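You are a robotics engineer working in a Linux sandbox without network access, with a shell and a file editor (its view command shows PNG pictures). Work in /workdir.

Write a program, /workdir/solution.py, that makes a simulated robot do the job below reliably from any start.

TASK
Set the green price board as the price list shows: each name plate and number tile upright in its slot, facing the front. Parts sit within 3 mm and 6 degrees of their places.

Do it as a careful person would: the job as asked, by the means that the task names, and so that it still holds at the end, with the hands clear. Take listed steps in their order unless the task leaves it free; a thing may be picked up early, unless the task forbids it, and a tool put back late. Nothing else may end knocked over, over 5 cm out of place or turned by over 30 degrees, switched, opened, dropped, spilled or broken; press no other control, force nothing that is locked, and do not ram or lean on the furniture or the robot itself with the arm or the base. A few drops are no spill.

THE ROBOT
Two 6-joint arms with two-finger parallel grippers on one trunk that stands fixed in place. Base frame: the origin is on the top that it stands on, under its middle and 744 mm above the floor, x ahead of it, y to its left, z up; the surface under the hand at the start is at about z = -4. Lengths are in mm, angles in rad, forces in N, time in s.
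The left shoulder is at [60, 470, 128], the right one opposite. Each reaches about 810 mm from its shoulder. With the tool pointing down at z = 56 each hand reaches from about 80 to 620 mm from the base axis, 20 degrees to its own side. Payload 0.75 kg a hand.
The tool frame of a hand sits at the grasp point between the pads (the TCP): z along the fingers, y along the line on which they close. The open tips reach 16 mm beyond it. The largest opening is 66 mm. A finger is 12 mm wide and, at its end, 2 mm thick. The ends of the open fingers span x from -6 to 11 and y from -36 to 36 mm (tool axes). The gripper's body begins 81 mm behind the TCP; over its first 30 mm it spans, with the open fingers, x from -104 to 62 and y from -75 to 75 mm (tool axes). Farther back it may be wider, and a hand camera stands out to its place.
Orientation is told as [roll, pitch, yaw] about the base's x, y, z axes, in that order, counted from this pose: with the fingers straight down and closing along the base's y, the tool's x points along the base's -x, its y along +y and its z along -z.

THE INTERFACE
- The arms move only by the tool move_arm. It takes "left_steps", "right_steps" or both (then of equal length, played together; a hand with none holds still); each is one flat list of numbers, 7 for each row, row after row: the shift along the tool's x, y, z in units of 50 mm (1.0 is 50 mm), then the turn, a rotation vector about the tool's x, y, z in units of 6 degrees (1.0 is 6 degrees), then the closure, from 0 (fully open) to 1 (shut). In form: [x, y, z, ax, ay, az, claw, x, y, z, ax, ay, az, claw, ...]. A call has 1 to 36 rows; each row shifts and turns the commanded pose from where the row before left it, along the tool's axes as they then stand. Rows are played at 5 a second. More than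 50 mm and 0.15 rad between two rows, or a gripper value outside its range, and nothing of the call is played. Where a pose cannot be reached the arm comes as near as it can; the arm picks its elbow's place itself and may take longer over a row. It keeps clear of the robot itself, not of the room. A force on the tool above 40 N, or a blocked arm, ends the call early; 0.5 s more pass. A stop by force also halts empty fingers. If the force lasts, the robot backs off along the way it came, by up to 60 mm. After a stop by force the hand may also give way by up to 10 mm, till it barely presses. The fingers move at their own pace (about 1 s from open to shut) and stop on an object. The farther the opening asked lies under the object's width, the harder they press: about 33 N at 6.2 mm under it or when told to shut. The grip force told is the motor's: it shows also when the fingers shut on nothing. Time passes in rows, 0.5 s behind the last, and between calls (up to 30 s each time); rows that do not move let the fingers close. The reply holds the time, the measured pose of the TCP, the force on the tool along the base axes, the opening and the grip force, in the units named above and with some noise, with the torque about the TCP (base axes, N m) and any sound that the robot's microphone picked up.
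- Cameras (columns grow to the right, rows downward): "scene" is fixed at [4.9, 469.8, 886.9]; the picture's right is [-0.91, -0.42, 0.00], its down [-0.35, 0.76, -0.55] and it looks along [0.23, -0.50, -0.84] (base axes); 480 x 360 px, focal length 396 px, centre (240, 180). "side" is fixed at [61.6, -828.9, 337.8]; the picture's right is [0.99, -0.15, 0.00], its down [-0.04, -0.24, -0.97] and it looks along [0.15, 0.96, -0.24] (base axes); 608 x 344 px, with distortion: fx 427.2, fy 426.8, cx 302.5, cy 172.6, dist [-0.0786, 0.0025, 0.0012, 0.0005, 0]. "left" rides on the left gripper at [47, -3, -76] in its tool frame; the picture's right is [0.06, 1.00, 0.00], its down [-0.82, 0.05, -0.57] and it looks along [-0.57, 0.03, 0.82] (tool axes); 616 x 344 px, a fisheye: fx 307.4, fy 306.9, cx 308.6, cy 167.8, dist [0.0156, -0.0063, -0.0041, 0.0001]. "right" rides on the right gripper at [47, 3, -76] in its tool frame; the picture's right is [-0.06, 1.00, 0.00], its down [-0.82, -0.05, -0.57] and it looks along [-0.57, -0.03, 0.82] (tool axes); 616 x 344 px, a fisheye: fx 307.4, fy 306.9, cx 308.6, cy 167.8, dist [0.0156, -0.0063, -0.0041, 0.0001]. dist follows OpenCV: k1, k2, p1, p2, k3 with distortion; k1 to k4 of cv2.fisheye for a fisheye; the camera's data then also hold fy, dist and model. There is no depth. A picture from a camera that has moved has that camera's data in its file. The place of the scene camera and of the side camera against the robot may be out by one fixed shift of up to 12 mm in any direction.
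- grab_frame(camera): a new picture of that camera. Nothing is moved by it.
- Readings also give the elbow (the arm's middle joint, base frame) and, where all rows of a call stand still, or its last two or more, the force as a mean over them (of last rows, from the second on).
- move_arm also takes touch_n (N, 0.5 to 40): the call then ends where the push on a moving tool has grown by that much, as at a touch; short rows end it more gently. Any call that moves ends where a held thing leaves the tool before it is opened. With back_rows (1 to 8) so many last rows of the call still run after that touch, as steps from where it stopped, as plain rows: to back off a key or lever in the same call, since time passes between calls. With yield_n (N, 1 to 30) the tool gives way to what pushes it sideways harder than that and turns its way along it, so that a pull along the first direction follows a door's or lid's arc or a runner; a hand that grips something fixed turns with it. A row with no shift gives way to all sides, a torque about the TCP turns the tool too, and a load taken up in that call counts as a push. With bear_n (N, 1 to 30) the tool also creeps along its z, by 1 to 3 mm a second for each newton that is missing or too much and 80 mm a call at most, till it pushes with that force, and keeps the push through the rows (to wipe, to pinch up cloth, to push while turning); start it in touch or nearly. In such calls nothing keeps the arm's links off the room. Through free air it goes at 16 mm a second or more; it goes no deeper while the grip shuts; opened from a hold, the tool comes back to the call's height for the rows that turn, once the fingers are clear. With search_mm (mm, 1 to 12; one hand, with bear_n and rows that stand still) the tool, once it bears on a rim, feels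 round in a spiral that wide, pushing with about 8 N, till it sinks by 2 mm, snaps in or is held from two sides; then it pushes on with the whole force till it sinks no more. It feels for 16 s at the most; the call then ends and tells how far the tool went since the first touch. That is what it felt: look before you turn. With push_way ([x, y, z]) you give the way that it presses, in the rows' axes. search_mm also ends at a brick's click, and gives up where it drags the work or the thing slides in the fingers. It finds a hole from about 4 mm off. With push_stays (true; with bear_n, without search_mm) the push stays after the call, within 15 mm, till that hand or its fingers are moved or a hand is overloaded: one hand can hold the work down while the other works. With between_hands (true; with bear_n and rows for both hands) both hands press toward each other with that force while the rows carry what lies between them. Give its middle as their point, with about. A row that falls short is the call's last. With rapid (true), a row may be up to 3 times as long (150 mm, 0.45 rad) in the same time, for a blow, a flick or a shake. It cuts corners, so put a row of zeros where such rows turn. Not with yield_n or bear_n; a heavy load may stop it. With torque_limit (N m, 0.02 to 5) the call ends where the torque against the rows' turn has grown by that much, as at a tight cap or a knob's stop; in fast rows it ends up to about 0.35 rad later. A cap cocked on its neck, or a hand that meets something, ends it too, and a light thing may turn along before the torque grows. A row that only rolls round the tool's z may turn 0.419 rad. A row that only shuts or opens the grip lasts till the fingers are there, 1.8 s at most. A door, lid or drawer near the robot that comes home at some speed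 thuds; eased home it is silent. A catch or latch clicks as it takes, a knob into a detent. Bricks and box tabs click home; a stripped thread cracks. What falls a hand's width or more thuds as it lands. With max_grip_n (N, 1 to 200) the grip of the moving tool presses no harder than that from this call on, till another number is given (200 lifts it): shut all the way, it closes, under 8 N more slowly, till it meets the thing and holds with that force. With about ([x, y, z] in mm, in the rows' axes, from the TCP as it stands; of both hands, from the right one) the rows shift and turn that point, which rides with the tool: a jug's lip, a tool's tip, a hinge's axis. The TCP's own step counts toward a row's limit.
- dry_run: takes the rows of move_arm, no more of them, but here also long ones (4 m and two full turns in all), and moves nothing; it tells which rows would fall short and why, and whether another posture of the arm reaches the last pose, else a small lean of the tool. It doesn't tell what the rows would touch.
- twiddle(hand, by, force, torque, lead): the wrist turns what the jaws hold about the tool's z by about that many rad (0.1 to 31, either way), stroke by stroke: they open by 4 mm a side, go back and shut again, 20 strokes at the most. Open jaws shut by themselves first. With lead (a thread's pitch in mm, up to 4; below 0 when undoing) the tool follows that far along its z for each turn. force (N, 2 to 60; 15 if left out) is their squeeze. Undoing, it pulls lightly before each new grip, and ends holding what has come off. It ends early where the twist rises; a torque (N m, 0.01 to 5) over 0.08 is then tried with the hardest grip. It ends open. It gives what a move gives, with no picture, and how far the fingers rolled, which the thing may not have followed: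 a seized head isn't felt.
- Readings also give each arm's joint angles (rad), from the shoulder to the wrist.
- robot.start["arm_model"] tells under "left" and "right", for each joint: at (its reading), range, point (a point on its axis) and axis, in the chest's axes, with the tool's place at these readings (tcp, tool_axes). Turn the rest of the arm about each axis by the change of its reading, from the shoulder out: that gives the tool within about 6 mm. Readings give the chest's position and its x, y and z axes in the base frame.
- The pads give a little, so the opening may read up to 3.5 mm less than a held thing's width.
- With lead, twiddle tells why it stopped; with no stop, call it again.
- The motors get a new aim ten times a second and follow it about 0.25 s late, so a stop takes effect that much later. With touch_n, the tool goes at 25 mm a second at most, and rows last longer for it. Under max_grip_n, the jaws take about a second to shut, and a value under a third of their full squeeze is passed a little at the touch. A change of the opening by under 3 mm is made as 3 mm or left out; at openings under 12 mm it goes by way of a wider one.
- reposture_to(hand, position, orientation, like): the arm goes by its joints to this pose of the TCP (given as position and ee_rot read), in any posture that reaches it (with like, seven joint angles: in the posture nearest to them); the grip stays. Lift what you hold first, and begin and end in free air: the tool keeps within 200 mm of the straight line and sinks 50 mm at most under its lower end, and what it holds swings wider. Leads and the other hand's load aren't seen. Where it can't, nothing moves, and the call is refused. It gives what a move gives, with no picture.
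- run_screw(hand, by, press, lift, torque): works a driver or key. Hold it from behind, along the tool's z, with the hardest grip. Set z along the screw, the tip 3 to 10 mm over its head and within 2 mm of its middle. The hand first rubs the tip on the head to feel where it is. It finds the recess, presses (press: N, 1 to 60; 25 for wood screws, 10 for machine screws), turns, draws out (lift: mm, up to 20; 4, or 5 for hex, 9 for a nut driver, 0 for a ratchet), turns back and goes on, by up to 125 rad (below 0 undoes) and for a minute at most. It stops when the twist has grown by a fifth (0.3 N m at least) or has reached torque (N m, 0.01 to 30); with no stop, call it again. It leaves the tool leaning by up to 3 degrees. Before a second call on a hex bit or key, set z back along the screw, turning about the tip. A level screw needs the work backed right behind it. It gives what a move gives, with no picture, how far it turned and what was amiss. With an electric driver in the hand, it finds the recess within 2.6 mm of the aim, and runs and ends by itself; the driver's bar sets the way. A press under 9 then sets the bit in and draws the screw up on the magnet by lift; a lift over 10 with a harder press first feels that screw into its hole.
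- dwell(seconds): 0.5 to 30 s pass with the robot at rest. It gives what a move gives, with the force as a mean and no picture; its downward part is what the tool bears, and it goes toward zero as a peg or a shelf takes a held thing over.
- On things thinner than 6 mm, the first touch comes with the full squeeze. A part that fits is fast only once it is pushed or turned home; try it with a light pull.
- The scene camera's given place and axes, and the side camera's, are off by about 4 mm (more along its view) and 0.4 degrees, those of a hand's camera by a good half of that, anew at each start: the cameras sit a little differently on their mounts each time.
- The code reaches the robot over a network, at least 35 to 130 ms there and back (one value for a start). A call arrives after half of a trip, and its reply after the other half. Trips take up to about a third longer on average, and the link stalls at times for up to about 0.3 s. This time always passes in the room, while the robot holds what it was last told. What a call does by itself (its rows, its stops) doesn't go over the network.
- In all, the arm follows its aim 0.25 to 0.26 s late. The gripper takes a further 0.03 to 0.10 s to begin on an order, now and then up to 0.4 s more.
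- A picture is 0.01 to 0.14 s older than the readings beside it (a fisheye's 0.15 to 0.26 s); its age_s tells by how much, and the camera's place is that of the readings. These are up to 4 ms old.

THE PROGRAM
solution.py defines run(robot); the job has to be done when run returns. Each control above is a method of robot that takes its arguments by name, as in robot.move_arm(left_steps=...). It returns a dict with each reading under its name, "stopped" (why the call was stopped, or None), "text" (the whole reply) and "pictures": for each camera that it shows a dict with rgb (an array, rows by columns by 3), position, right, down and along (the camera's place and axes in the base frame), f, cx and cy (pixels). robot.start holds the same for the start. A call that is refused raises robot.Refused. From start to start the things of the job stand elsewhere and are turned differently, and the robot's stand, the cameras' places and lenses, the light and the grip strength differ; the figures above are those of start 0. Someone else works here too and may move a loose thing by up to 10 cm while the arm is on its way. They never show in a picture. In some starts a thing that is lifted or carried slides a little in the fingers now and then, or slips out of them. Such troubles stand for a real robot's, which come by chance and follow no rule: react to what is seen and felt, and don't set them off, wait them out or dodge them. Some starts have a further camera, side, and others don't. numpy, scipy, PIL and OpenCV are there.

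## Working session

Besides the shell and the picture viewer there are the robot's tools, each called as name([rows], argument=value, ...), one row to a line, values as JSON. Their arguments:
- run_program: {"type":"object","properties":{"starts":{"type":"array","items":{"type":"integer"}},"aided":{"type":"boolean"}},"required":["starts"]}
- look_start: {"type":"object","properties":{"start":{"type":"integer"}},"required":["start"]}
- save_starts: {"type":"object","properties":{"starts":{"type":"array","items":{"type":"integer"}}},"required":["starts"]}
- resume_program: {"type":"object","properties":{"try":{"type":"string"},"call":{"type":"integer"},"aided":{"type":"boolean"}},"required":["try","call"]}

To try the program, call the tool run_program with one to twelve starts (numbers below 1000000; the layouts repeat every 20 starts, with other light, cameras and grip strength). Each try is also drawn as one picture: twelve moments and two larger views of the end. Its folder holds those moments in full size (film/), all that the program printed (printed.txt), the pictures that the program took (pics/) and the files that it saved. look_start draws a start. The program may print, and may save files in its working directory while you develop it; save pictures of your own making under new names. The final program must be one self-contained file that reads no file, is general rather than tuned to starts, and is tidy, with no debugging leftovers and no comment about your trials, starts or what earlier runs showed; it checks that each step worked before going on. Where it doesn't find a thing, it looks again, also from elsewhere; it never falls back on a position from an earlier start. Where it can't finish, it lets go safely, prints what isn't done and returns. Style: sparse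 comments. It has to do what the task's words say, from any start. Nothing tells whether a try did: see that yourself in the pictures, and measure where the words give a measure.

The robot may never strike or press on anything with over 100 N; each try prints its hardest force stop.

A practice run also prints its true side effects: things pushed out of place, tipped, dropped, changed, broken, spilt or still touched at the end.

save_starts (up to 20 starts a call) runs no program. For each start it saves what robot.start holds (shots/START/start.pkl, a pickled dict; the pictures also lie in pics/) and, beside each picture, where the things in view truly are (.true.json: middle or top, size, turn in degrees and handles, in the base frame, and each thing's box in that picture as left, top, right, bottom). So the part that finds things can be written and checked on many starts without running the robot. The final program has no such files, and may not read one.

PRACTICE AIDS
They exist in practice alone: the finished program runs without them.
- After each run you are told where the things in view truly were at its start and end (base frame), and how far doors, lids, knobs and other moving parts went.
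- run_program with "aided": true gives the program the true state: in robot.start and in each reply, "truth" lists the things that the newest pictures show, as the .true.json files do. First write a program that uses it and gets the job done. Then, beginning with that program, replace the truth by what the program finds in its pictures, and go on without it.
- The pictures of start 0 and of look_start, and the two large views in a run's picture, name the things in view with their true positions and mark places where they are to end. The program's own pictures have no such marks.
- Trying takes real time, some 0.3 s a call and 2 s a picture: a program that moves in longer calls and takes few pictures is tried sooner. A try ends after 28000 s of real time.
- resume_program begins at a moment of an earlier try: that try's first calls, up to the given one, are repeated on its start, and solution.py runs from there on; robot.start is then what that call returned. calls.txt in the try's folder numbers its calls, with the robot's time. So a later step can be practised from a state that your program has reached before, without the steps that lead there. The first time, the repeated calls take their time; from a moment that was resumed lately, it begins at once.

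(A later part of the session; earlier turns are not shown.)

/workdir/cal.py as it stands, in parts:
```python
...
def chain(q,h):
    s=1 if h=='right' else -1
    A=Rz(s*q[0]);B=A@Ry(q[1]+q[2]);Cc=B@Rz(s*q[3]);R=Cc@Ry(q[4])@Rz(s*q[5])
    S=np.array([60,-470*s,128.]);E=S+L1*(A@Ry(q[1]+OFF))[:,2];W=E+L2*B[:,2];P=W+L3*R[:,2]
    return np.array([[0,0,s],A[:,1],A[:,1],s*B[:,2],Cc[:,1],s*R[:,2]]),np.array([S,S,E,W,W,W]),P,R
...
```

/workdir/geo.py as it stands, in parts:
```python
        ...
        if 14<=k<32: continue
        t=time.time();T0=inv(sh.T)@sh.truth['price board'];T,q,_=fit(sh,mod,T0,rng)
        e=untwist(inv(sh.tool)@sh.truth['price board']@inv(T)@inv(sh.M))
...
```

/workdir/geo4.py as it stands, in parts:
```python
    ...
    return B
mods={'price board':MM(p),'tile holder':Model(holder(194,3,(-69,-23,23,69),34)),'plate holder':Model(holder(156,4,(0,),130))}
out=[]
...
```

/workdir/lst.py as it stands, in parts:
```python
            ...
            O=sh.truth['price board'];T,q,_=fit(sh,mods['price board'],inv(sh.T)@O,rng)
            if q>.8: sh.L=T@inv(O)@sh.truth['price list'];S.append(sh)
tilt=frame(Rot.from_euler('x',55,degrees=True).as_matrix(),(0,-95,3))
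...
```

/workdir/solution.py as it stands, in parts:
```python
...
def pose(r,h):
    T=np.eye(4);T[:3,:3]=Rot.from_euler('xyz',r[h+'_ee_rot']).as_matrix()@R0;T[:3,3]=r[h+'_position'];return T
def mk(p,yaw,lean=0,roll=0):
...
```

View /workdir/v/b.png

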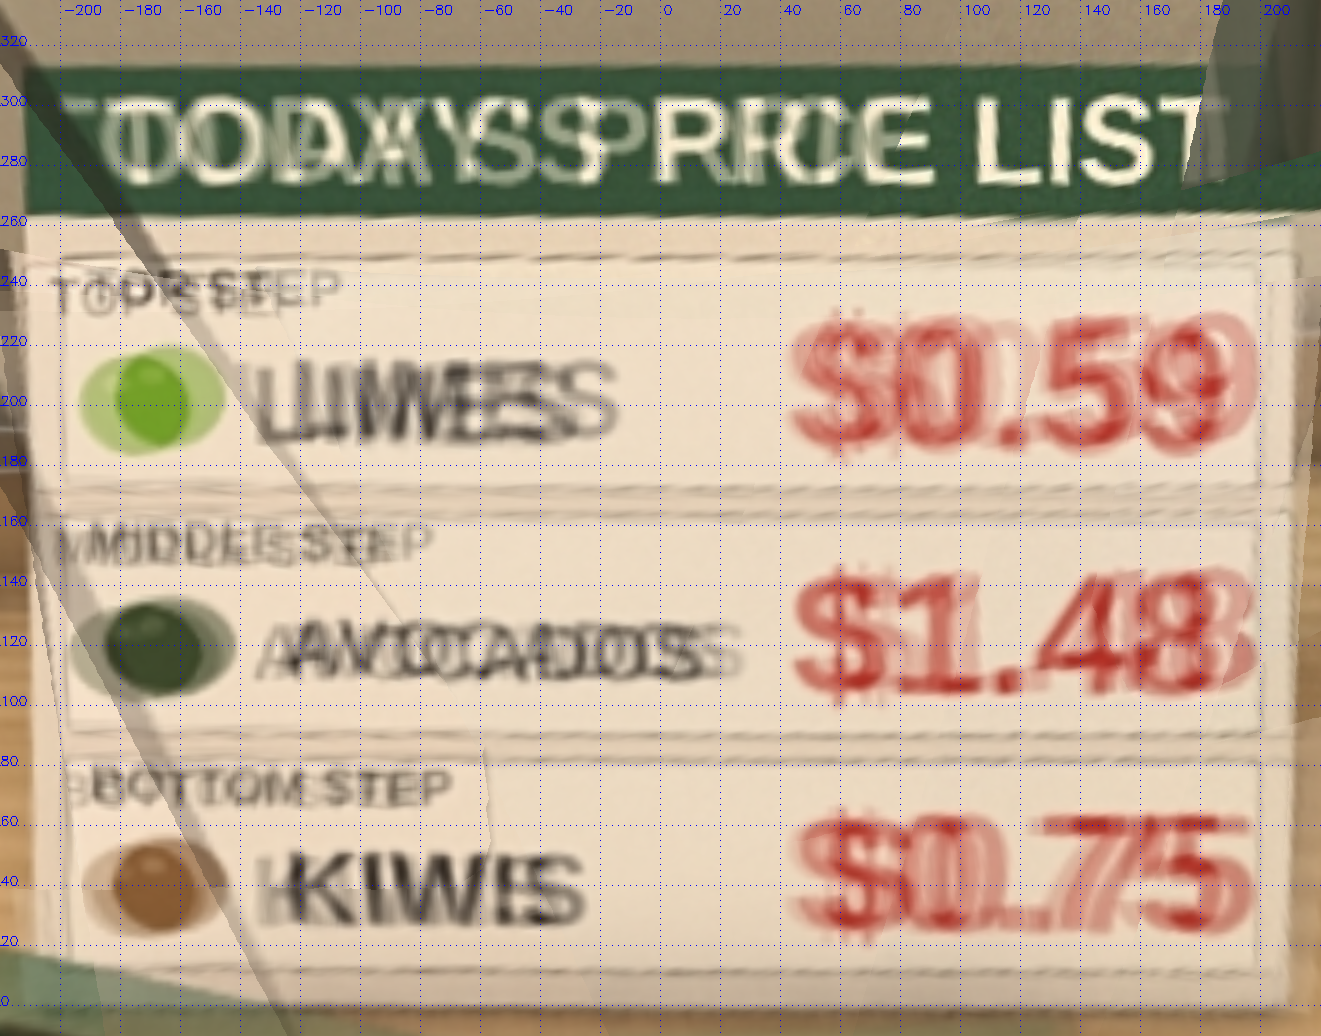

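```bash
mkdir -p /workdir/src; cd /workdir; cat > src/1_geometry.py <<'E'
"""Sets the price board from the price list, guided by the two hand cameras.

Poses are 4x4 matrices in mm. The frame of a thing or part has its origin under
its middle, x to the right as seen from the front, y to the back and z up.
"""
import itertools

import cv2
import numpy as np
from scipy import ndimage
from scipy.optimize import linear_sum_assignment
from scipy.spatial.transform import Rotation

DEG = np.pi / 180
TILE, PLATE, THICK, TALL, SUNK = 34.0, 130.0, 6.0, 52.0, 11.0


class Trouble(Exception):
    """A step did not work."""


# ---------------------------------------------------------------- geometry

def frame(rotation=None, place=(0, 0, 0)):
    pose = np.eye(4)
    if rotation is not None:
        pose[:3, :3] = rotation
    pose[:3, 3] = place
    return pose


def shift(x=0.0, y=0.0, z=0.0):
    return frame(None, (x, y, z))


def turn(axis, angle):
    i, j = {"x": (1, 2), "y": (2, 0), "z": (0, 1)}[axis]
    pose = np.eye(4)
    pose[i, i] = pose[j, j] = np.cos(angle)
    pose[j, i] = np.sin(angle)
    pose[i, j] = -pose[j, i]
    return pose


def inv(pose):
    return frame(pose[:3, :3].T, -pose[:3, :3].T @ pose[:3, 3])


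def apply(pose, points):
    return np.asarray(points) @ pose[:3, :3].T + pose[:3, 3]


def twist(v):
    return frame(cv2.Rodrigues(np.array(v[3:], float))[0], v[:3])


def untwist(pose):
    return np.r_[pose[:3, 3], Rotation.from_matrix(pose[:3, :3]).as_rotvec()]


def adjoint(pose):
    r = pose[:3, :3]
    return np.block([[r, np.cross(np.eye(3), pose[:3, 3]) @ r], [np.zeros((3, 3)), r]])


def spread(pose, mm, degrees):
    """Covariance of a twist that has these deviations along the axes of pose."""
    root = adjoint(pose) * np.r_[np.ones(3) * mm, np.ones(3) * degrees * DEG]
    return root @ root.T


def unit(v):
    return v / (np.linalg.norm(v, axis=-1, keepdims=True) + 1e-12)


def corners(x, y, z):
    return np.array(list(itertools.product(x, y, z)), float)


class Chain:
    """Kinematics of one arm: waist, shoulder, elbow and a three-joint wrist."""

    def __init__(self, model, chest):
        points = np.array(model["point"], float)
        upper = points[3] - points[1]
        self.sign = np.sign(model["axis"][0][2])
        self.shoulder = points[1] + chest
        self.upper = np.linalg.norm(upper)
        self.fore = np.linalg.norm(points[5] - points[3])
        self.hand = np.linalg.norm(np.array(model["tcp"]) - points[5])
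        waist = self.sign * model["at"][0]
        self.crank = np.arctan2(upper[:2] @ [np.cos(waist), np.sin(waist)], upper[2]) - model["at"][1]
        self.limits = np.delete(np.array(model["range"], float), 2, axis=0)
        # Keep away from the stretched elbow and the straight wrist.
        self.limits[2, 0], self.limits[4, 0] = self.crank + 0.12, 0.12

    def forward(self, q):
        waist = turn("z", self.sign * q[0])
        fore = waist @ turn("y", q[1] + q[2])
        pose = fore @ turn("z", self.sign * q[3]) @ turn("y", q[4]) @ turn("z", self.sign * q[5])
        pose[:3, 3] = (self.shoulder + self.upper * (waist @ turn("y", q[1] + self.crank))[:3, 2]
                       + self.fore * fore[:3, 2] + self.hand * pose[:3, 2])
        return pose

    def inverse(self, pose):
        d = pose[:3, 3] - self.hand * pose[:3, 2] - self.shoulder
        far, a, b = np.linalg.norm(d), self.upper, self.fore
        waist, line = np.arctan2(d[1], d[0]), np.arctan2(np.hypot(d[0], d[1]), d[2])
        upper = line - np.arccos(np.clip((a * a + far * far - b * b) / (2 * a * far), -1, 1))
        fore = line + np.arccos(np.clip((b * b + far * far - a * a) / (2 * b * far), -1, 1))
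        w = (turn("z", waist) @ turn("y", fore)).T @ pose
        return np.array([self.sign * waist, upper - self.crank, fore - upper + self.crank,
                         self.sign * np.arctan2(w[1, 2], w[0, 2]), np.arccos(np.clip(w[2, 2], -1, 1)),
                         self.sign * np.arctan2(w[2, 1], -w[2, 0])])

    def leeway(self, q):
        return min((q - self.limits[:, 0]).min(), (self.limits[:, 1] - q).min())

    def load(self, q):
        """Rough gravity torque on each joint, N m."""
        s, c = np.sin(q[1] + q[2]), np.cos(q[1] + q[2])
        elbow = 3.4 * s + 0.55 * (s * np.cos(q[4]) + c * np.cos(q[3]) * np.sin(q[4]))
        return np.array([0, elbow + 6.6 * np.sin(q[1] + self.crank), elbow,
                         -0.55 * s * np.sin(q[3]) * np.sin(q[4]),
                         0.55 * (c * np.sin(q[4]) + s * np.cos(q[3]) * np.cos(q[4])), 0])


E
cat > src/2_vision.py <<'E'
# ---------------------------------------------------------------- pictures

WOOD, GREEN, HOLE, GREY, WHITE = range(5)
# Typical colour of an upright and of a level face of each material.
SHADES = np.array([(215, 170, 120), (215, 170, 120), (22, 42, 26), (60, 105, 75), (20, 30, 22), (20, 30, 22),
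                   (65, 60, 58), (110, 108, 112), (140, 128, 112), (240, 232, 215)], float)
# Outline of a shut finger as its camera sees it: inner edge, tip, back, knuckle.
FINGER = np.array([(-34.0, 9.0, -74.4), (-24.66, 6.35, -49.05), (-1.4, -0.23, 14.15), (8.83, 0.01, 15.21),
                   (17.84, 24.61, -34.68), (26.5, 25.3, -46.2), (26.9, 26.5, -52.0), (24.4, 27.0, -57.4),
                   (18.6, 27.9, -59.9), (3.0, 28.0, -72.0)])
RANDOM = np.random.default_rng(0)


class Shot:
    """A picture of a hand's fisheye camera."""

    def __init__(self, picture):
        self.rgb = np.asarray(picture["rgb"], np.float32)
        self.linear = ((self.rgb + 8) / 255) ** 2.2
        self.focal = np.array([picture["f"], picture.get("fy", picture["f"])])
        self.centre = np.array([picture["cx"], picture["cy"]]) - 0.5
        self.bend = np.r_[np.array(picture["dist"], float)[::-1], 1.0]
        axes = np.column_stack([picture["right"], picture["down"], picture["along"]])
        self.told_pose = frame(Rotation.from_matrix(axes).as_matrix(), picture["position"])
        v, u = np.indices(self.rgb.shape[:2])
        self.mask = (np.hypot(u - self.centre[0], v - self.centre[1]) < 1.07 * self.focal[0]).astype(np.uint8)
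        self.hide([])

    def project(self, points):
        r = np.hypot(points[..., 0], points[..., 1]) + 1e-9
        angle = np.minimum(np.arctan2(r, points[..., 2]), 1.5)
        return points[..., :2] * (angle * np.polyval(self.bend, angle ** 2) / r)[..., None] * self.focal + self.centre

    def rays(self, uv):
        xy = (uv - self.centre) / self.focal
        angle = r = np.linalg.norm(xy, axis=-1, keepdims=True) + 1e-9
        for _ in range(4):
            angle = r / np.polyval(self.bend, angle ** 2)
        return np.concatenate([xy / r * np.sin(angle), np.cos(angle)], -1)

    @staticmethod
    def sample(image, uv):
        return cv2.remap(image, uv.astype(np.float32), None, cv2.INTER_LINEAR)

    def hide(self, polygons):
        """Masks the polygons; self.room is each pixel's distance from what is masked."""
        for polygon in polygons:
            cv2.fillPoly(self.mask, [np.round(polygon).astype(np.int32)], 0)
        self.room = cv2.distanceTransform(np.pad(self.mask, 1), cv2.DIST_L2, 3)[1:-1, 1:-1].copy()

    def hide_fingers(self, mount, opening):
        outline = np.linspace(FINGER[:-1], FINGER[1:], 6, axis=1).reshape(-1, 3) + [0, opening / 2, 0]
        sides = [self.project(apply(inv(mount), outline * [1, s, 1])) for s in (-1, 1)]
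        self.hide([np.vstack([uv, uv[[-1, 0]] + [0, 999]]) for uv in sides])

    def normals(self, points, ways):
        """Pixels of edge points, the edges' normals there and their pixels per mm."""
        uv = self.project(points)
        along = (self.project(points + 0.1 * ways) - uv) * 10
        return uv, unit(along)[:, ::-1] * [1, -1], np.linalg.norm(along, axis=1)

    def jacobian(self, points, normal):
        uv = self.project(points)
        move = np.stack([((self.project(points + 0.01 * e) - uv) * normal).sum(1) * 100 for e in np.eye(3)], 1)
        return np.hstack([move, np.cross(points, move)])

    def slopes(self, uv, normal, contrast, reach):
        """Relative change of colour towards contrast, at each pixel along the normals."""
        grid = uv[:, None] + np.arange(-reach - 3, reach + 4.0)[:, None] * normal[:, None]
        along = (normal[:, ::-1] * [1, -1])[:, None]
        line = sum(self.sample(self.linear, grid + k * along) for k in (-1.5, 0, 1.5))
        level = ndimage.gaussian_filter1d(line, 7.0, axis=1, mode="reflect") * 2.2 + 1e-3
        slope = ndimage.gaussian_filter1d(line, 1.0, axis=1, order=1, mode="nearest") / level
        return ((slope * contrast[:, None]).sum(2) * (self.sample(self.room, grid) > 3.5))[:, 3:-3]


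def strongest(slopes, floor=0.04):
    """Offset of the best edge in each row, and whether there is one."""
    reach = slopes.shape[1] // 2
    offsets = np.arange(1 - reach, reach)
    a, b, c = slopes[:, :-2], slopes[:, 1:-1], slopes[:, 2:]
    peak = (b > a) & (b >= c) & (b > floor) & (a * c != 0)
    score = peak * np.minimum(b, 0.25) * np.exp(-2.0 * (offsets / reach) ** 2)
    at = np.arange(len(slopes)), score.argmax(1)
    a, b, c = a[at], b[at], c[at]
    return offsets[at[1]] + np.clip(0.5 * (a - c) / (a - 2 * b + c - 1e-9), -1, 1), score[at] > 0


def fit_mount(told, shots):
    """The camera's pose on its hand, from the fingers' outlines in (shot, opening) pairs."""
    spans = [(1, 0.05, 0.95, 24), (2, 0.25, 0.75, 6), (3, 0.12, 0.82, 18)]
    points = np.vstack([FINGER[k] + np.linspace(a, b, n)[:, None] * (FINGER[k + 1] - FINGER[k]) for k, a, b, n in spans])
    ways = np.vstack([np.tile(unit(FINGER[k + 1] - FINGER[k]), (n, 1)) for k, _, _, n in spans])
    prior = 0.3 * np.linalg.inv(spread(np.eye(4), 1.8, 0.17))
    mount = told
    for reach in (28, 20, 14, 9, 6, 4):
        found = []
        for (shot, opening), side in itertools.product(shots, (-1, 1)):
            seen = apply(inv(mount), (points + [0, opening / 2, 0]) * [1, side, 1])
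            uv, normal, _ = shot.normals(seen, side * ways * [1, side, 1] @ mount[:3, :3])
            slopes = shot.slopes(uv, normal, np.full((len(uv), 3), 0.58), reach)
            found.append((shot.jacobian(seen, normal), *strongest(slopes, 0.1)))
        jac, off, ok = map(np.concatenate, zip(*found))
        step = np.zeros(6)
        for k in range(8):
            weight = ok / (1 + ((off - jac @ step) / max(0.7, reach / (1 + k))) ** 2) ** 2
            step = np.linalg.solve(jac.T * weight @ jac + prior,
                                   jac.T @ (weight * off) - prior @ untwist(inv(mount) @ told))
        mount = mount @ inv(twist(step))
    return mount, np.mean(ok & (abs(off - jac @ step) < 1))


class Solid:
    """A shape made of boxes (x0, x1, y0, y1, z0, z1, material), with points along its edges."""

    def __init__(self, boxes, pitch=3.0):
        boxes = np.array(boxes, float)
        self.low, self.high, self.material = boxes[:, 0:6:2], boxes[:, 1:6:2], boxes[:, 6].astype(int)
        self.pitch = pitch
        points, axes, owners = [], [], []
        for box, size in enumerate(self.high - self.low):
            for axis, corner in itertools.product(range(3), itertools.product((0.0, 1.0), repeat=2)):
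                n = int(round(size[axis] / pitch))
                if n and (size[2] > 1.5 or corner[1]):
                    share = np.insert(np.tile(corner, (n, 1)), axis, (np.arange(n) + 0.5) / n, axis=1)
                    points.append(self.low[box] + share * size)
                    axes += [axis] * n
                    owners += [box] * n
        self.points, self.axis, self.owner = np.vstack(points), np.array(axes), np.array(owners)
        # A slot looks dark from part way down its bevel.
        self.marks = self.points - np.outer(self.material[self.owner] == HOLE, [0, 0, 1.1])

    def cast(self, view, rays):
        """Distance to the first hit of each camera ray, and the shade there."""
        origin, scale = inv(view)[:3, 3], 1 / (rays @ view[:3, :3] + 1e-12)[:, None]
        a, b = (self.low - origin) * scale, (self.high - origin) * scale
        entries = np.minimum(a, b)
        near = entries.max(2)
        near[(near > np.maximum(a, b).min(2)) | (near < 0)] = np.inf
        at = np.arange(len(rays)), near.argmin(1)
        return near[at], np.where(np.isfinite(near[at]), 2 * self.material[at[1]] + (entries[at].argmax(1) == 2), 0)


class Edges:
    """The edge points of a solid that should show in a shot, among other (solid, relative pose) pairs."""

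    def __init__(self, shot, solid, view, others=()):
        def cast(rays):
            hits = [solid.cast(view, rays)] + [other.cast(view @ pose, rays) for other, pose in others]
            far, shade = map(np.array, zip(*hits))
            return far.min(0), shade[far.argmin(0), np.arange(len(rays))]

        points = apply(view, solid.points)
        index = np.flatnonzero(shot.sample(shot.room, shot.project(points)[None])[0] > 6)
        index = index[cast(points[index])[0] > 0.997]
        uv, normal, scale = shot.normals(points[index], view[:3, :3].T[solid.axis[index]])
        shade = [cast(shot.rays(uv + k * normal))[1] for k in (2.5, 0.15, -0.15, -2.5)]
        contrast = np.log((SHADES[shade[0]] + 25) / (SHADES[shade[3]] + 25))
        keep = (np.linalg.norm(contrast, axis=1) > 0.45) & (shade[0] == shade[1]) & (shade[2] == shade[3])
        self.index, self.normal, self.contrast = index[keep], normal[keep], unit(contrast[keep])
        self.weight = np.minimum(1, scale[keep] * solid.pitch / 4)
        self.marks = solid.marks[self.index]
        self.uv = shot.project(apply(view, self.marks))


class Fit:
    """The pose of a solid in the camera's frame, fitted to a shot's edges from a guess and its covariance."""

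    def __init__(self, shot, solid, guess, doubt, others=(), least=30):
        self.shot, self.solid, self.others, self.least = shot, solid, others, least
        self.view, self.quality, self.support, self.info = guess, 0.0, 0.0, np.zeros((6, 6))
        if self.search(doubt) and self.search(doubt / 6):
            self.refine(guess, np.linalg.inv(doubt))

    def look(self):
        self.edges = Edges(self.shot, self.solid, self.view, self.others)
        return len(self.edges.index) >= self.least

    def search(self, doubt):
        if not self.look():
            return False
        e = self.edges
        some = RANDOM.permutation(len(e.index))[:400]
        root = np.linalg.cholesky(doubt)
        jac = self.shot.jacobian(apply(self.view, e.marks[some]), e.normal[some]) @ root
        scatter = np.percentile(np.linalg.norm(jac, axis=1), 70)
        reach = int(np.clip(3 * scatter, 8, 70))
        slopes = np.clip(self.shot.slopes(e.uv[some], e.normal[some], e.contrast[some], reach) / 0.2, -0.3, 1)
        weight = e.weight[some] / e.weight[some].sum()
        tries = np.vstack([np.zeros(6), RANDOM.normal(size=(1500, 6))])
        for blur in np.geomspace(max(scatter / 3, 1.5), 1, 5):
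            soft = ndimage.maximum_filter1d(slopes, 2 * int(blur) - 1, axis=1)
            soft = ndimage.gaussian_filter1d(soft, 0.7 * blur, axis=1)
            soft[:, [0, -1]] = 0
            at = np.clip(np.rint(tries @ jac.T).astype(int) + reach, 0, 2 * reach)
            best = tries[np.argsort(0.003 * (tries ** 2).sum(1) - soft[np.arange(len(jac)), at] @ weight)[:50]]
            stride = np.linalg.cholesky(np.linalg.inv(jac.T @ jac / len(jac) / (0.4 * blur) ** 2 + 4 * np.eye(6)))
            tries = np.vstack([best, np.repeat(best, 29, axis=0) + RANDOM.normal(size=(1450, 6)) @ stride.T])
        self.view = twist(root @ best[0]) @ self.view
        return True

    def refine(self, guess, prior):
        for reach in (6, 4, 3):
            if not self.look():
                return
            e = self.edges
            off, ok = strongest(self.shot.slopes(e.uv, e.normal, e.contrast, reach))
            target = e.uv + off[:, None] * e.normal
            for k in range(6):
                points = apply(self.view, e.marks)
                jac = self.shot.jacobian(points, e.normal)
                miss = ((target - self.shot.project(points)) * e.normal).sum(1)
                weight = e.weight * ok / (1 + (miss / max(0.9, reach / (2 + k))) ** 2) ** 2
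                self.info = jac.T * weight @ jac
                pull = jac.T @ (weight * miss) - prior @ untwist(self.view @ inv(guess))
                self.view = twist(np.linalg.solve(self.info + prior, pull)) @ self.view
        self.agree = ok & (abs(miss) < 1.5)
        self.support = e.weight @ self.agree
        # Long edges say nothing about a shift along them, so the cross edges are judged apart.
        long = self.solid.axis[e.index] == 0
        self.quality = min((e.weight @ (self.agree & group) + 2) / (e.weight @ group + 3) for group in (long, ~long))


def colour_odds(shot, material):
    """How much each pixel speaks for (+) or against (-) a material, judged against the wooden top."""
    logs = np.log(cv2.GaussianBlur(shot.rgb, (0, 0), 1.2) + 4)
    warm, yellow, light = logs[..., 0] - logs[..., 1], logs[..., 1] - logs[..., 2], logs[..., 1]
    wood = (shot.room > 0) & (warm > 0.1) & (warm < 0.45) & (yellow > 0.22) & (light > 4.4)
    top = [np.median(v[wood]) for v in (warm, yellow, light)] if wood.sum() > 2000 else (0.23, 0.34, 5.1)
    warm, yellow, light = warm - top[0] + 0.23, yellow - top[1] + 0.34, light - top[2]
    if material == GREEN:
        odds = np.where(warm < -0.12, 1.0, np.where(light < -1.1, 0.0, -1.0))
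    else:
        plain = (warm > -0.12) & (warm + yellow < 0.36)
        if material == GREY:
            odds = np.where(plain & (light > -1.35), np.where(light < -0.12, 1.0, 0.0), -1.0)
        else:
            odds = np.where(plain, np.where(light > -0.12, 1.0, -0.5), np.where(warm > 0.5, 1.0, -1.0))
    return (odds * (shot.room > 2)).astype(np.float32)


def rough_poses(shot, camera, solid, tilt, material, level, count):
    """Places (x, y, yaw) on the table at which the solid's outline covers pixels of its colour."""
    odds = colour_odds(shot, material)
    v, u = np.nonzero(cv2.blur(odds, (9, 9)) > 0.5)
    rays = shot.rays(np.c_[u, v]) @ camera[:3, :3].T
    middle = apply(tilt, (solid.low.min(0) + solid.high.max(0)) / 2)
    spots = (camera[:3, 3] + rays * (level + middle[2] - camera[2, 3]) / np.minimum(rays[:, 2:], -1e-3))[:, :2]
    spots = spots[(spots[:, 0] > 0) & (spots[:, 0] < 850) & (abs(spots[:, 1]) < 580)]
    if len(spots) < 300:
        return []
    size = solid.high - solid.low
    faces = [(box, axis, end) for box in range(len(size)) for axis in range(3) for end in (0, 1)]
    areas = np.array([np.prod(size[box]) / size[box, axis] * (axis < 2 or end) * (solid.material[box] == material)
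                      for box, axis, end in faces])
    box, axis, end = np.array(faces)[RANDOM.choice(len(faces), 300, p=areas / areas.sum())].T
    share = RANDOM.random((len(box), 3))
    share[np.arange(len(box)), axis] = end
    points, normals = solid.low[box] + share * size[box], np.eye(3)[axis] * (2 * end - 1)[:, None]
    probe = (points + 0.5 * normals)[:, None]
    outer = ~((probe > solid.low) & (probe < solid.high)).all(2).any(1)
    points, normals = apply(tilt, points[outer]), normals[outer] @ tilt[:3, :3].T

    def cover(tries):
        turns = Rotation.from_euler("z", tries[:, 2:]).as_matrix().transpose(0, 2, 1)
        sight = points @ turns + (np.c_[tries[:, :2], np.full(len(tries), level)] - camera[:3, 3])[:, None]
        area = np.maximum(0, -(sight * (normals @ turns)).sum(2)) / np.linalg.norm(sight, axis=2) ** 3
        return (area * shot.sample(odds, shot.project(sight @ camera[:3, :3]))).sum(1)

    tries = np.c_[spots[RANDOM.integers(len(spots), size=2500)] + RANDOM.normal(0, 30, (2500, 2)),
                  RANDOM.uniform(-np.pi, np.pi, 2500)]
    for stride in (1.0, 0.6, 0.3, 0.0):
        best = []
        for pose in tries[np.argsort(-cover(tries))]:
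            if all(np.hypot(*(pose - other)[:2]) > 45 or np.cos(pose[2] - other[2]) < 0.85 for other in best):
                best.append(pose)
                if len(best) == count:
                    break
        tries = np.repeat(best, 100, axis=0)
        tries = np.vstack([best, tries + RANDOM.normal(size=tries.shape) * [16, 16, 0.16] * stride])
    return best


E
cat > src/3_world.py <<'E'
# ---------------------------------------------------------------- what is where

class Part:
    """A name plate or a number tile."""

    def __init__(self, width):
        self.width = width
        self.face = None
        self.box = np.array([-width / 2, width / 2, -THICK / 2, THICK / 2, 0, TALL, WHITE])
        self.solid = Solid([self.box], 1.0)


class Slot:
    def __init__(self, thing, x, y, rim, width, part=None):
        self.thing, self.width, self.part = thing, width, part
        self.seat = shift(x, y, rim - SUNK)
        self.along = 0.0

    def boxes(self):
        x, y, z = self.seat[:3, 3]
        boxes = []
        if self.part:
            boxes.append(self.part.box + [x + self.along, x + self.along, y, y, z, z, 0])
        if not self.part or self.part.width < self.width:
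            half, rim = self.width / 2 + 2, z + SUNK
            boxes.append((x - half, x + half, y - 5, y + 5, rim, rim + 0.01, HOLE))
        return boxes


class Thing:
    """Something that stands on the table."""

    def __init__(self, name, material, body, tilt=np.eye(4), pitch=3.0):
        self.name, self.material, self.body, self.tilt, self.pitch = name, material, body, tilt, pitch
        self.slots = []
        self.found = False
        self.shape = None, None

    def solid(self):
        boxes = np.array(self.body + [box for slot in self.slots for box in slot.boxes()], float)
        if not np.array_equal(boxes, self.shape[0]):
            self.shape = boxes, Solid(boxes, self.pitch)
        return self.shape[1]


def make_board():
    board = Thing("price board", GREEN, [])
    for y, rim in ((-50, 24), (0, 57), (50, 90)):
        board.body.append((-162, 162, y - 25, y + 25, 0, rim, GREEN))
        board.body += [(x - half, x + half, y - 2.5, y + 2.5, rim, rim + 30, GREEN) for x, half in ((-4, 9), (58, 5.5))]
        board.slots += [Slot(board, x, y, rim, w) for x, w in ((-86, PLATE), (30, TILE), (86, TILE), (128, TILE))]
    return board


def make_holder(name, length, rows, columns, width):
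    holder = Thing(name, GREY, [])
    for row in range(rows):
        y, rim = 46 * (row - (rows - 1) / 2), 18 + 10 * row
        holder.body.append((-length / 2, length / 2, y - 23, y + 23, 0, rim, GREY))
        holder.slots += [Slot(holder, 46 * (k - (columns - 1) / 2), y, rim, width, Part(width)) for k in range(columns)]
    return holder


def make_sheet():
    return Thing("price list", WHITE, [(-210, 210, 0, 270, -1, 0, WHITE), (-210, 210, 270, 322, -1, 0, GREEN)],
                 shift(y=-88) @ turn("x", 55 * DEG), 6.0)


class World:
    """A Kalman filter over the things' places and the errors of both arms' readings."""

    # Per arm: joint offsets, sag per N m, pose of the base, pose of the camera, passing error of the hand.
    OFFSET, SAG, BASE, MOUNT, DRIFT = (slice(k, k + 6) for k in range(0, 30, 6))
    PLAY = np.array([0.8, 0.8, 0.8, 0.005, 0.005, 0.004])
    ARM_DOUBT = np.r_[[0.02, 0.02, 0.035, 0.04, 0.04, 0.04], [0, 0.003, 0.008, 0.02, 0.02, 0],
                      [1.5] * 3, [0.004] * 3, [0.3] * 3, [0.002] * 3, PLAY]

    def __init__(self):
        self.board, self.sheet = make_board(), make_sheet()
        self.tiles = make_holder("tile holder", 194, 3, 4, TILE)
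        self.plates = make_holder("plate holder", 156, 4, 1, PLATE)
        self.things = [self.board, self.tiles, self.plates, self.sheet]
        self.cells = {"left": np.arange(30), "right": np.arange(30, 60), "table": np.array([60])}
        self.state = np.r_[np.zeros(60), -4.0]
        self.doubt = np.diag(np.r_[self.ARM_DOUBT, self.ARM_DOUBT, 4.0] ** 2)

    @property
    def level(self):
        return self.state[self.cells["table"][0]]

    def put(self, thing, place):
        """Takes place (x, y, yaw) as a loose guess for the thing."""
        if thing not in self.cells:
            self.cells[thing] = len(self.state) + np.arange(3)
            self.state, self.doubt = np.pad(self.state, (0, 3)), np.pad(self.doubt, (0, 3))
        cells = self.cells[thing]
        self.state[cells] = place
        self.doubt[cells] = self.doubt[:, cells] = 0
        self.loosen(thing, 60, 20)
        thing.found = True

    def loosen(self, thing, mm, degrees):
        cells = self.cells[thing]
        self.doubt[cells, cells] += np.array([mm, mm, degrees * DEG]) ** 2

    def pose(self, thing, state=None):
        state = self.state if state is None else state
        x, y, yaw = state[self.cells[thing]]
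        return shift(x, y, state[self.cells["table"][0]]) @ turn("z", yaw) @ thing.tilt

    def seat(self, slot):
        return self.pose(slot.thing) @ slot.seat @ shift(slot.along)

    def tool(self, arm, q, state=None):
        """Where the hand truly is when its joints read q."""
        errors = (self.state if state is None else state)[self.cells[arm.side]]
        base = shift(*arm.chain.shoulder)
        hand = arm.chain.forward(q + errors[self.OFFSET] + errors[self.SAG] * arm.chain.load(q))
        return base @ twist(errors[self.BASE]) @ inv(base) @ hand @ twist(errors[self.DRIFT])

    def mount(self, arm, state=None):
        return arm.mount @ twist((self.state if state is None else state)[self.cells[arm.side][self.MOUNT]])

    def camera(self, arm, state=None):
        return self.tool(arm, arm.q, state) @ self.mount(arm, state)

    def joints(self, arm, pose):
        """The readings at which the hand truly is at pose, and their distance from the limits."""
        errors = self.state[self.cells[arm.side]]
        base = shift(*arm.chain.shoulder)
        true = arm.chain.inverse(base @ inv(base @ twist(errors[self.BASE])) @ pose @ inv(twist(errors[self.DRIFT])))
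        q = true - errors[self.OFFSET]
        q = q - errors[self.SAG] * arm.chain.load(q - errors[self.SAG] * arm.chain.load(q))
        return q, min(arm.chain.leeway(q), true[2] - arm.chain.limits[2, 0])

    def drift(self, arm, travel):
        """The passing error of a hand changes as its joints move."""
        cells = self.cells[arm.side][self.DRIFT]
        kept = np.exp(-0.04 - travel / 0.4)
        self.state[cells] *= kept
        self.doubt[cells] *= kept
        self.doubt[:, cells] *= kept
        self.doubt[cells, cells] += (1 - kept ** 2) * self.PLAY ** 2

    def expect(self, arm, thing, state=None):
        """The thing's pose in the arm's camera, and its derivative by the state."""
        state = self.state if state is None else state
        view = inv(self.camera(arm, state)) @ self.pose(thing, state)
        jac = np.zeros((6, len(state)))
        for cell in np.r_[self.cells[arm.side], self.cells[thing], self.cells["table"]]:
            near = state.copy()
            near[cell] += 1e-5
            change = inv(self.camera(arm, near)) @ self.pose(thing, near) @ inv(view)
            jac[:, cell] = change[[0, 1, 2, 2, 0, 1], [3, 3, 3, 1, 2, 0]] * 1e5
        return view, jac

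    def absorb(self, arm, thing, fit):
        state = self.state
        for _ in range(3):
            view, jac = self.expect(arm, thing, state)
            gain = self.doubt @ jac.T @ fit.info @ np.linalg.inv(np.eye(6) + jac @ self.doubt @ jac.T @ fit.info)
            state = self.state + gain @ (untwist(fit.view @ inv(view)) + jac @ (state - self.state))
        doubt = self.doubt - gain @ jac @ self.doubt
        self.state, self.doubt = state, (doubt + doubt.T) / 2

    def around(self, pose, but=None):
        return [(t.solid(), inv(pose) @ self.pose(t)) for t in self.things if t.found and t is not but]

    def track(self, arm, shot, thing):
        """Fits the thing where it should be; returns the fit if it is there."""
        self.loosen(thing, 0.15, 0.05)
        view, jac = self.expect(arm, thing)
        doubt = 2 * jac @ self.doubt @ jac.T
        others = self.around(self.pose(thing), thing)
        fit = Fit(shot, thing.solid(), view, doubt, others)
        if fit.quality < 0.8:
            nudged = doubt + spread(view @ inv(thing.tilt), (6, 6, 0), np.array([0, 0, 3]))
            wider = Fit(shot, thing.solid(), view, nudged, others)
            if wider.quality > max(fit.quality + 0.1, 0.7):
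                fit = wider
                self.loosen(thing, 6, 3)
        if fit.quality < 0.62 or fit.support < 25:
            return None
        self.absorb(arm, thing, fit)
        return fit

    def discover(self, arm, shot, thing):
        """Seeks the thing anywhere in the shot."""
        camera, fits = self.camera(arm), []
        cells = self.cells[arm.side][self.OFFSET]
        unsure = np.sqrt(self.doubt[cells[4], cells[4]]) / DEG
        for x, y, yaw in rough_poses(shot, camera, thing.solid(), thing.tilt, thing.material, self.level, 8):
            stand = shift(x, y, self.level) @ turn("z", yaw)
            doubt = spread(inv(camera) @ stand, (14, 14, 3 + 4 * unsure), np.array([0.5 + unsure, 0.5 + unsure, 7]))
            fit = Fit(shot, thing.solid(), inv(camera) @ stand @ thing.tilt, doubt,
                      self.around(stand @ thing.tilt, thing))
            if fit.quality > 0.7 and fit.support > 120:
                fits.append(fit)
        if not fits:
            return None
        fit = max(fits, key=lambda f: f.support * f.quality ** 3)
        stand = camera @ fit.view @ inv(thing.tilt)
        self.put(thing, (stand[0, 3], stand[1, 3], np.arctan2(stand[1, 0], stand[0, 0])))
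        self.absorb(arm, thing, fit)
        return fit


E
cat > build.py <<'E'
import glob,sys
core=''.join(open(f).read() for f in sorted(glob.glob('/workdir/src/[0-9]*.py'))).rstrip()+'\n'
open('/workdir/core.py','w').write(core)
if len(sys.argv)>1:
    extra='' if sys.argv[1]=='final' else open('/workdir/src/dev.py').read()+''.join(open(f).read() for f in sys.argv[2:])
    open('/workdir/solution.py','w').write(core+extra)
E
python3 build.py
cat > t_disc.py <<'E'
import pickle,time,sys
from core import *
import core
np.set_printoptions(suppress=True,precision=1,linewidth=170)
class A: pass
def rp(r,h): return frame(Rotation.from_euler('xyz',r[h+'_ee_rot']).as_matrix()@np.diag([-1.,1,-1]),r[h+'_position'])
for s in map(int,sys.argv[1:]):
    L=pickle.load(open(f'runs/004_start{s}/log.pkl','rb'));st=L[0][3];tr={}
    for e in L:
        for t in e[3].get('truth',[]): tr[t['name']]=t
    arms={}
    for h in('left','right'):
        a=A();a.side=h;a.chain=Chain(st['arm_model'][h],st['chest position']);sh=Shot(st['pictures'][h]);a.mount,q=fit_mount(inv(rp(st,h))@sh.told_pose,[(sh,st[h+'_opening'])]);arms[h]=a
    n=-1
    for k,h,T,r in L:
        if k!='pic': last=r;continue
        n+=1
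        if n not in (0,1,2,3,7,8): continue
        a=arms[h];a.q=a.chain.inverse(rp(last,h));sh=Shot(r['pictures'][h]);sh.hide_fingers(a.mount,last[h+'_opening']);o=[];t0=time.time()
        for j in range(4):
            w=World();t=w.things[j];f=w.discover(a,sh,t)
            if f:
                x=w.state[w.cells[t]];u=tr.get(t.name)
                o.append(f"{t.name[:7]} q{f.quality:.2f} s{f.support:.0f} "+(f"e{np.hypot(*(x[:2]-u['centre'][:2])):.0f}/{(x[2]/DEG-u['yaw']+180)%360-180:.0f}" if u else str(x*[1,1,57])))
        print(s,n,' | '.join(o),round(time.time()-t0))
E
export OMP_NUM_THREADS=1 OPENBLAS_NUM_THREADS=1; python3 t_disc.py 1 2 6 8 > o.txt & python3 t_disc.py 11 12 15 18; wait; cat o.txt
```

```text
11 0 price b q0.96 s226 e12/2 | plate h q0.72 s276 e3/1 4
11 1 price b q0.95 s207 e9/0 | tile ho q0.80 s246 e3/0 3
11 2 price b q0.93 s753 e16/1 | plate h q0.98 s217 e4/1 5
11 3 price b q0.92 s402 e15/2 | tile ho q0.97 s165 e15/1 | price l q0.73 s229 [634.5  21.2 -81.8] 4
11 7 price b q0.98 s508 e13/0 | tile ho q0.91 s178 e3/0 4
11 8 price b q0.95 s597 e5/1 | price l q0.92 s256 [628.2   3.5 -87.3] 4
12 0 price b q0.98 s161 e14/-3 | plate h q0.76 s256 e4/-3 4
12 1 price b q0.94 s176 e13/-1 | tile ho q0.90 s202 e7/-0 3
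12 2 price b q0.89 s708 e10/-3 | plate h q0.94 s228 e12/-3 4
12 3 price b q0.98 s640 e12/-2 | tile ho q0.99 s165 e23/-2 4
12 7 price b q0.98 s405 e9/-1 3
12 8 price b q0.97 s626 e5/-0 | tile ho q0.97 s213 e5/0 | price l q0.91 s204 [630.5  83.6 -92.1] 3
15 0 price b q0.94 s307 e9/-0 | plate h q0.88 s266 e4/-1 4
15 1 price b q0.89 s179 e16/-3 3
15 2 price b q0.95 s519 e10/0 | plate h q0.97 s193 e12/-0 4
15 3 price b q0.89 s269 e10/1 3
15 7 price b q0.92 s334 e6/-2 | tile ho q0.87 s233 e10/-2 | price l q0.83 s170 e37/-3 3
15 8 price b q0.86 s241 e5/-1 3
18 0 price b q0.96 s277 e6/-1 | plate h q0.96 s233 e8/-1 3
18 1 tile ho q0.79 s280 e7/1 3
18 2 price b q0.96 s683 e10/-1 3
18 3 plate h q0.98 s195 e8/-1 | price l q0.90 s236 [636.3 -30.8 -88.4] 3
18 7 price b q0.87 s431 e6/2 | tile ho q0.87 s252 e8/2 3
18 8 price b q0.89 s589 e5/1 3
1 0 price b q0.96 s471 e8/-2 | plate h q0.92 s285 e5/-2 4
1 1 price b q0.96 s278 e12/-2 3
1 2 price b q0.94 s776 e7/-1 | plate h q0.98 s194 e7/-2 4
1 3 price b q0.97 s263 e7/-1 | plate h q0.98 s135 e6/-1 | price l q0.79 s223 e10/2 4
1 7 price b q0.99 s447 e9/-2 | price l q0.87 s138 e40/-1 3
1 8 price l q0.80 s269 e14/-2 3
2 0 price b q0.95 s385 e5/-3 | plate h q0.97 s298 e5/-2 4
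2 1 price b q0.97 s268 e29/-3 3
2 2 price b q0.98 s720 e4/-3 3
2 3 price b q0.98 s372 e7/-3 | plate h q0.97 s244 e15/-2 | price l q0.95 s203 [ 635.2 -141.7  -98.5] 3
2 7 price b q0.97 s529 e24/-4 | tile ho q0.94 s146 e13/-3 3
2 8 tile ho q0.95 s160 e12/-3 | plate h q0.70 s132 e614/-12 | price l q0.75 s207 [ 652.1 -145.2  -89.8] 3
6 0 plate h q0.77 s267 e2/-3 3
6 1 price b q0.89 s143 e8/2 | tile ho q0.96 s280 e6/2 3
6 2 price b q0.97 s593 e3/-2 | plate h q0.78 s229 e8/-2 3
6 3 price b q0.96 s674 e6/-1 | price l q0.81 s251 [612.3 146.6 -90.2] 3
6 7 price b q0.97 s509 e8/2 | plate h q0.88 s145 e21/1 3
6 8 price b q0.99 s666 e6/2 | tile ho q0.86 s193 e7/2 | price l q0.79 s147 [611.1 157.1 -79.8] 3
8 0 price b q0.89 s220 e31/4 3
8 1 price b q0.82 s244 e18/-2 | tile ho q0.82 s209 e0/-1 4
8 2 price b q0.98 s591 e18/4 | plate h q0.95 s187 e19/4 3
8 3 price b q0.90 s439 e13/3 | price l q0.74 s150 [583.8 -75.2 -68. ] 3
8 7 price b q0.91 s686 e11/-2 | tile ho q0.94 s201 e8/-1 | plate h q0.94 s156 e15/-1 3
8 8 price b q0.93 s421 e9/-1 3
```

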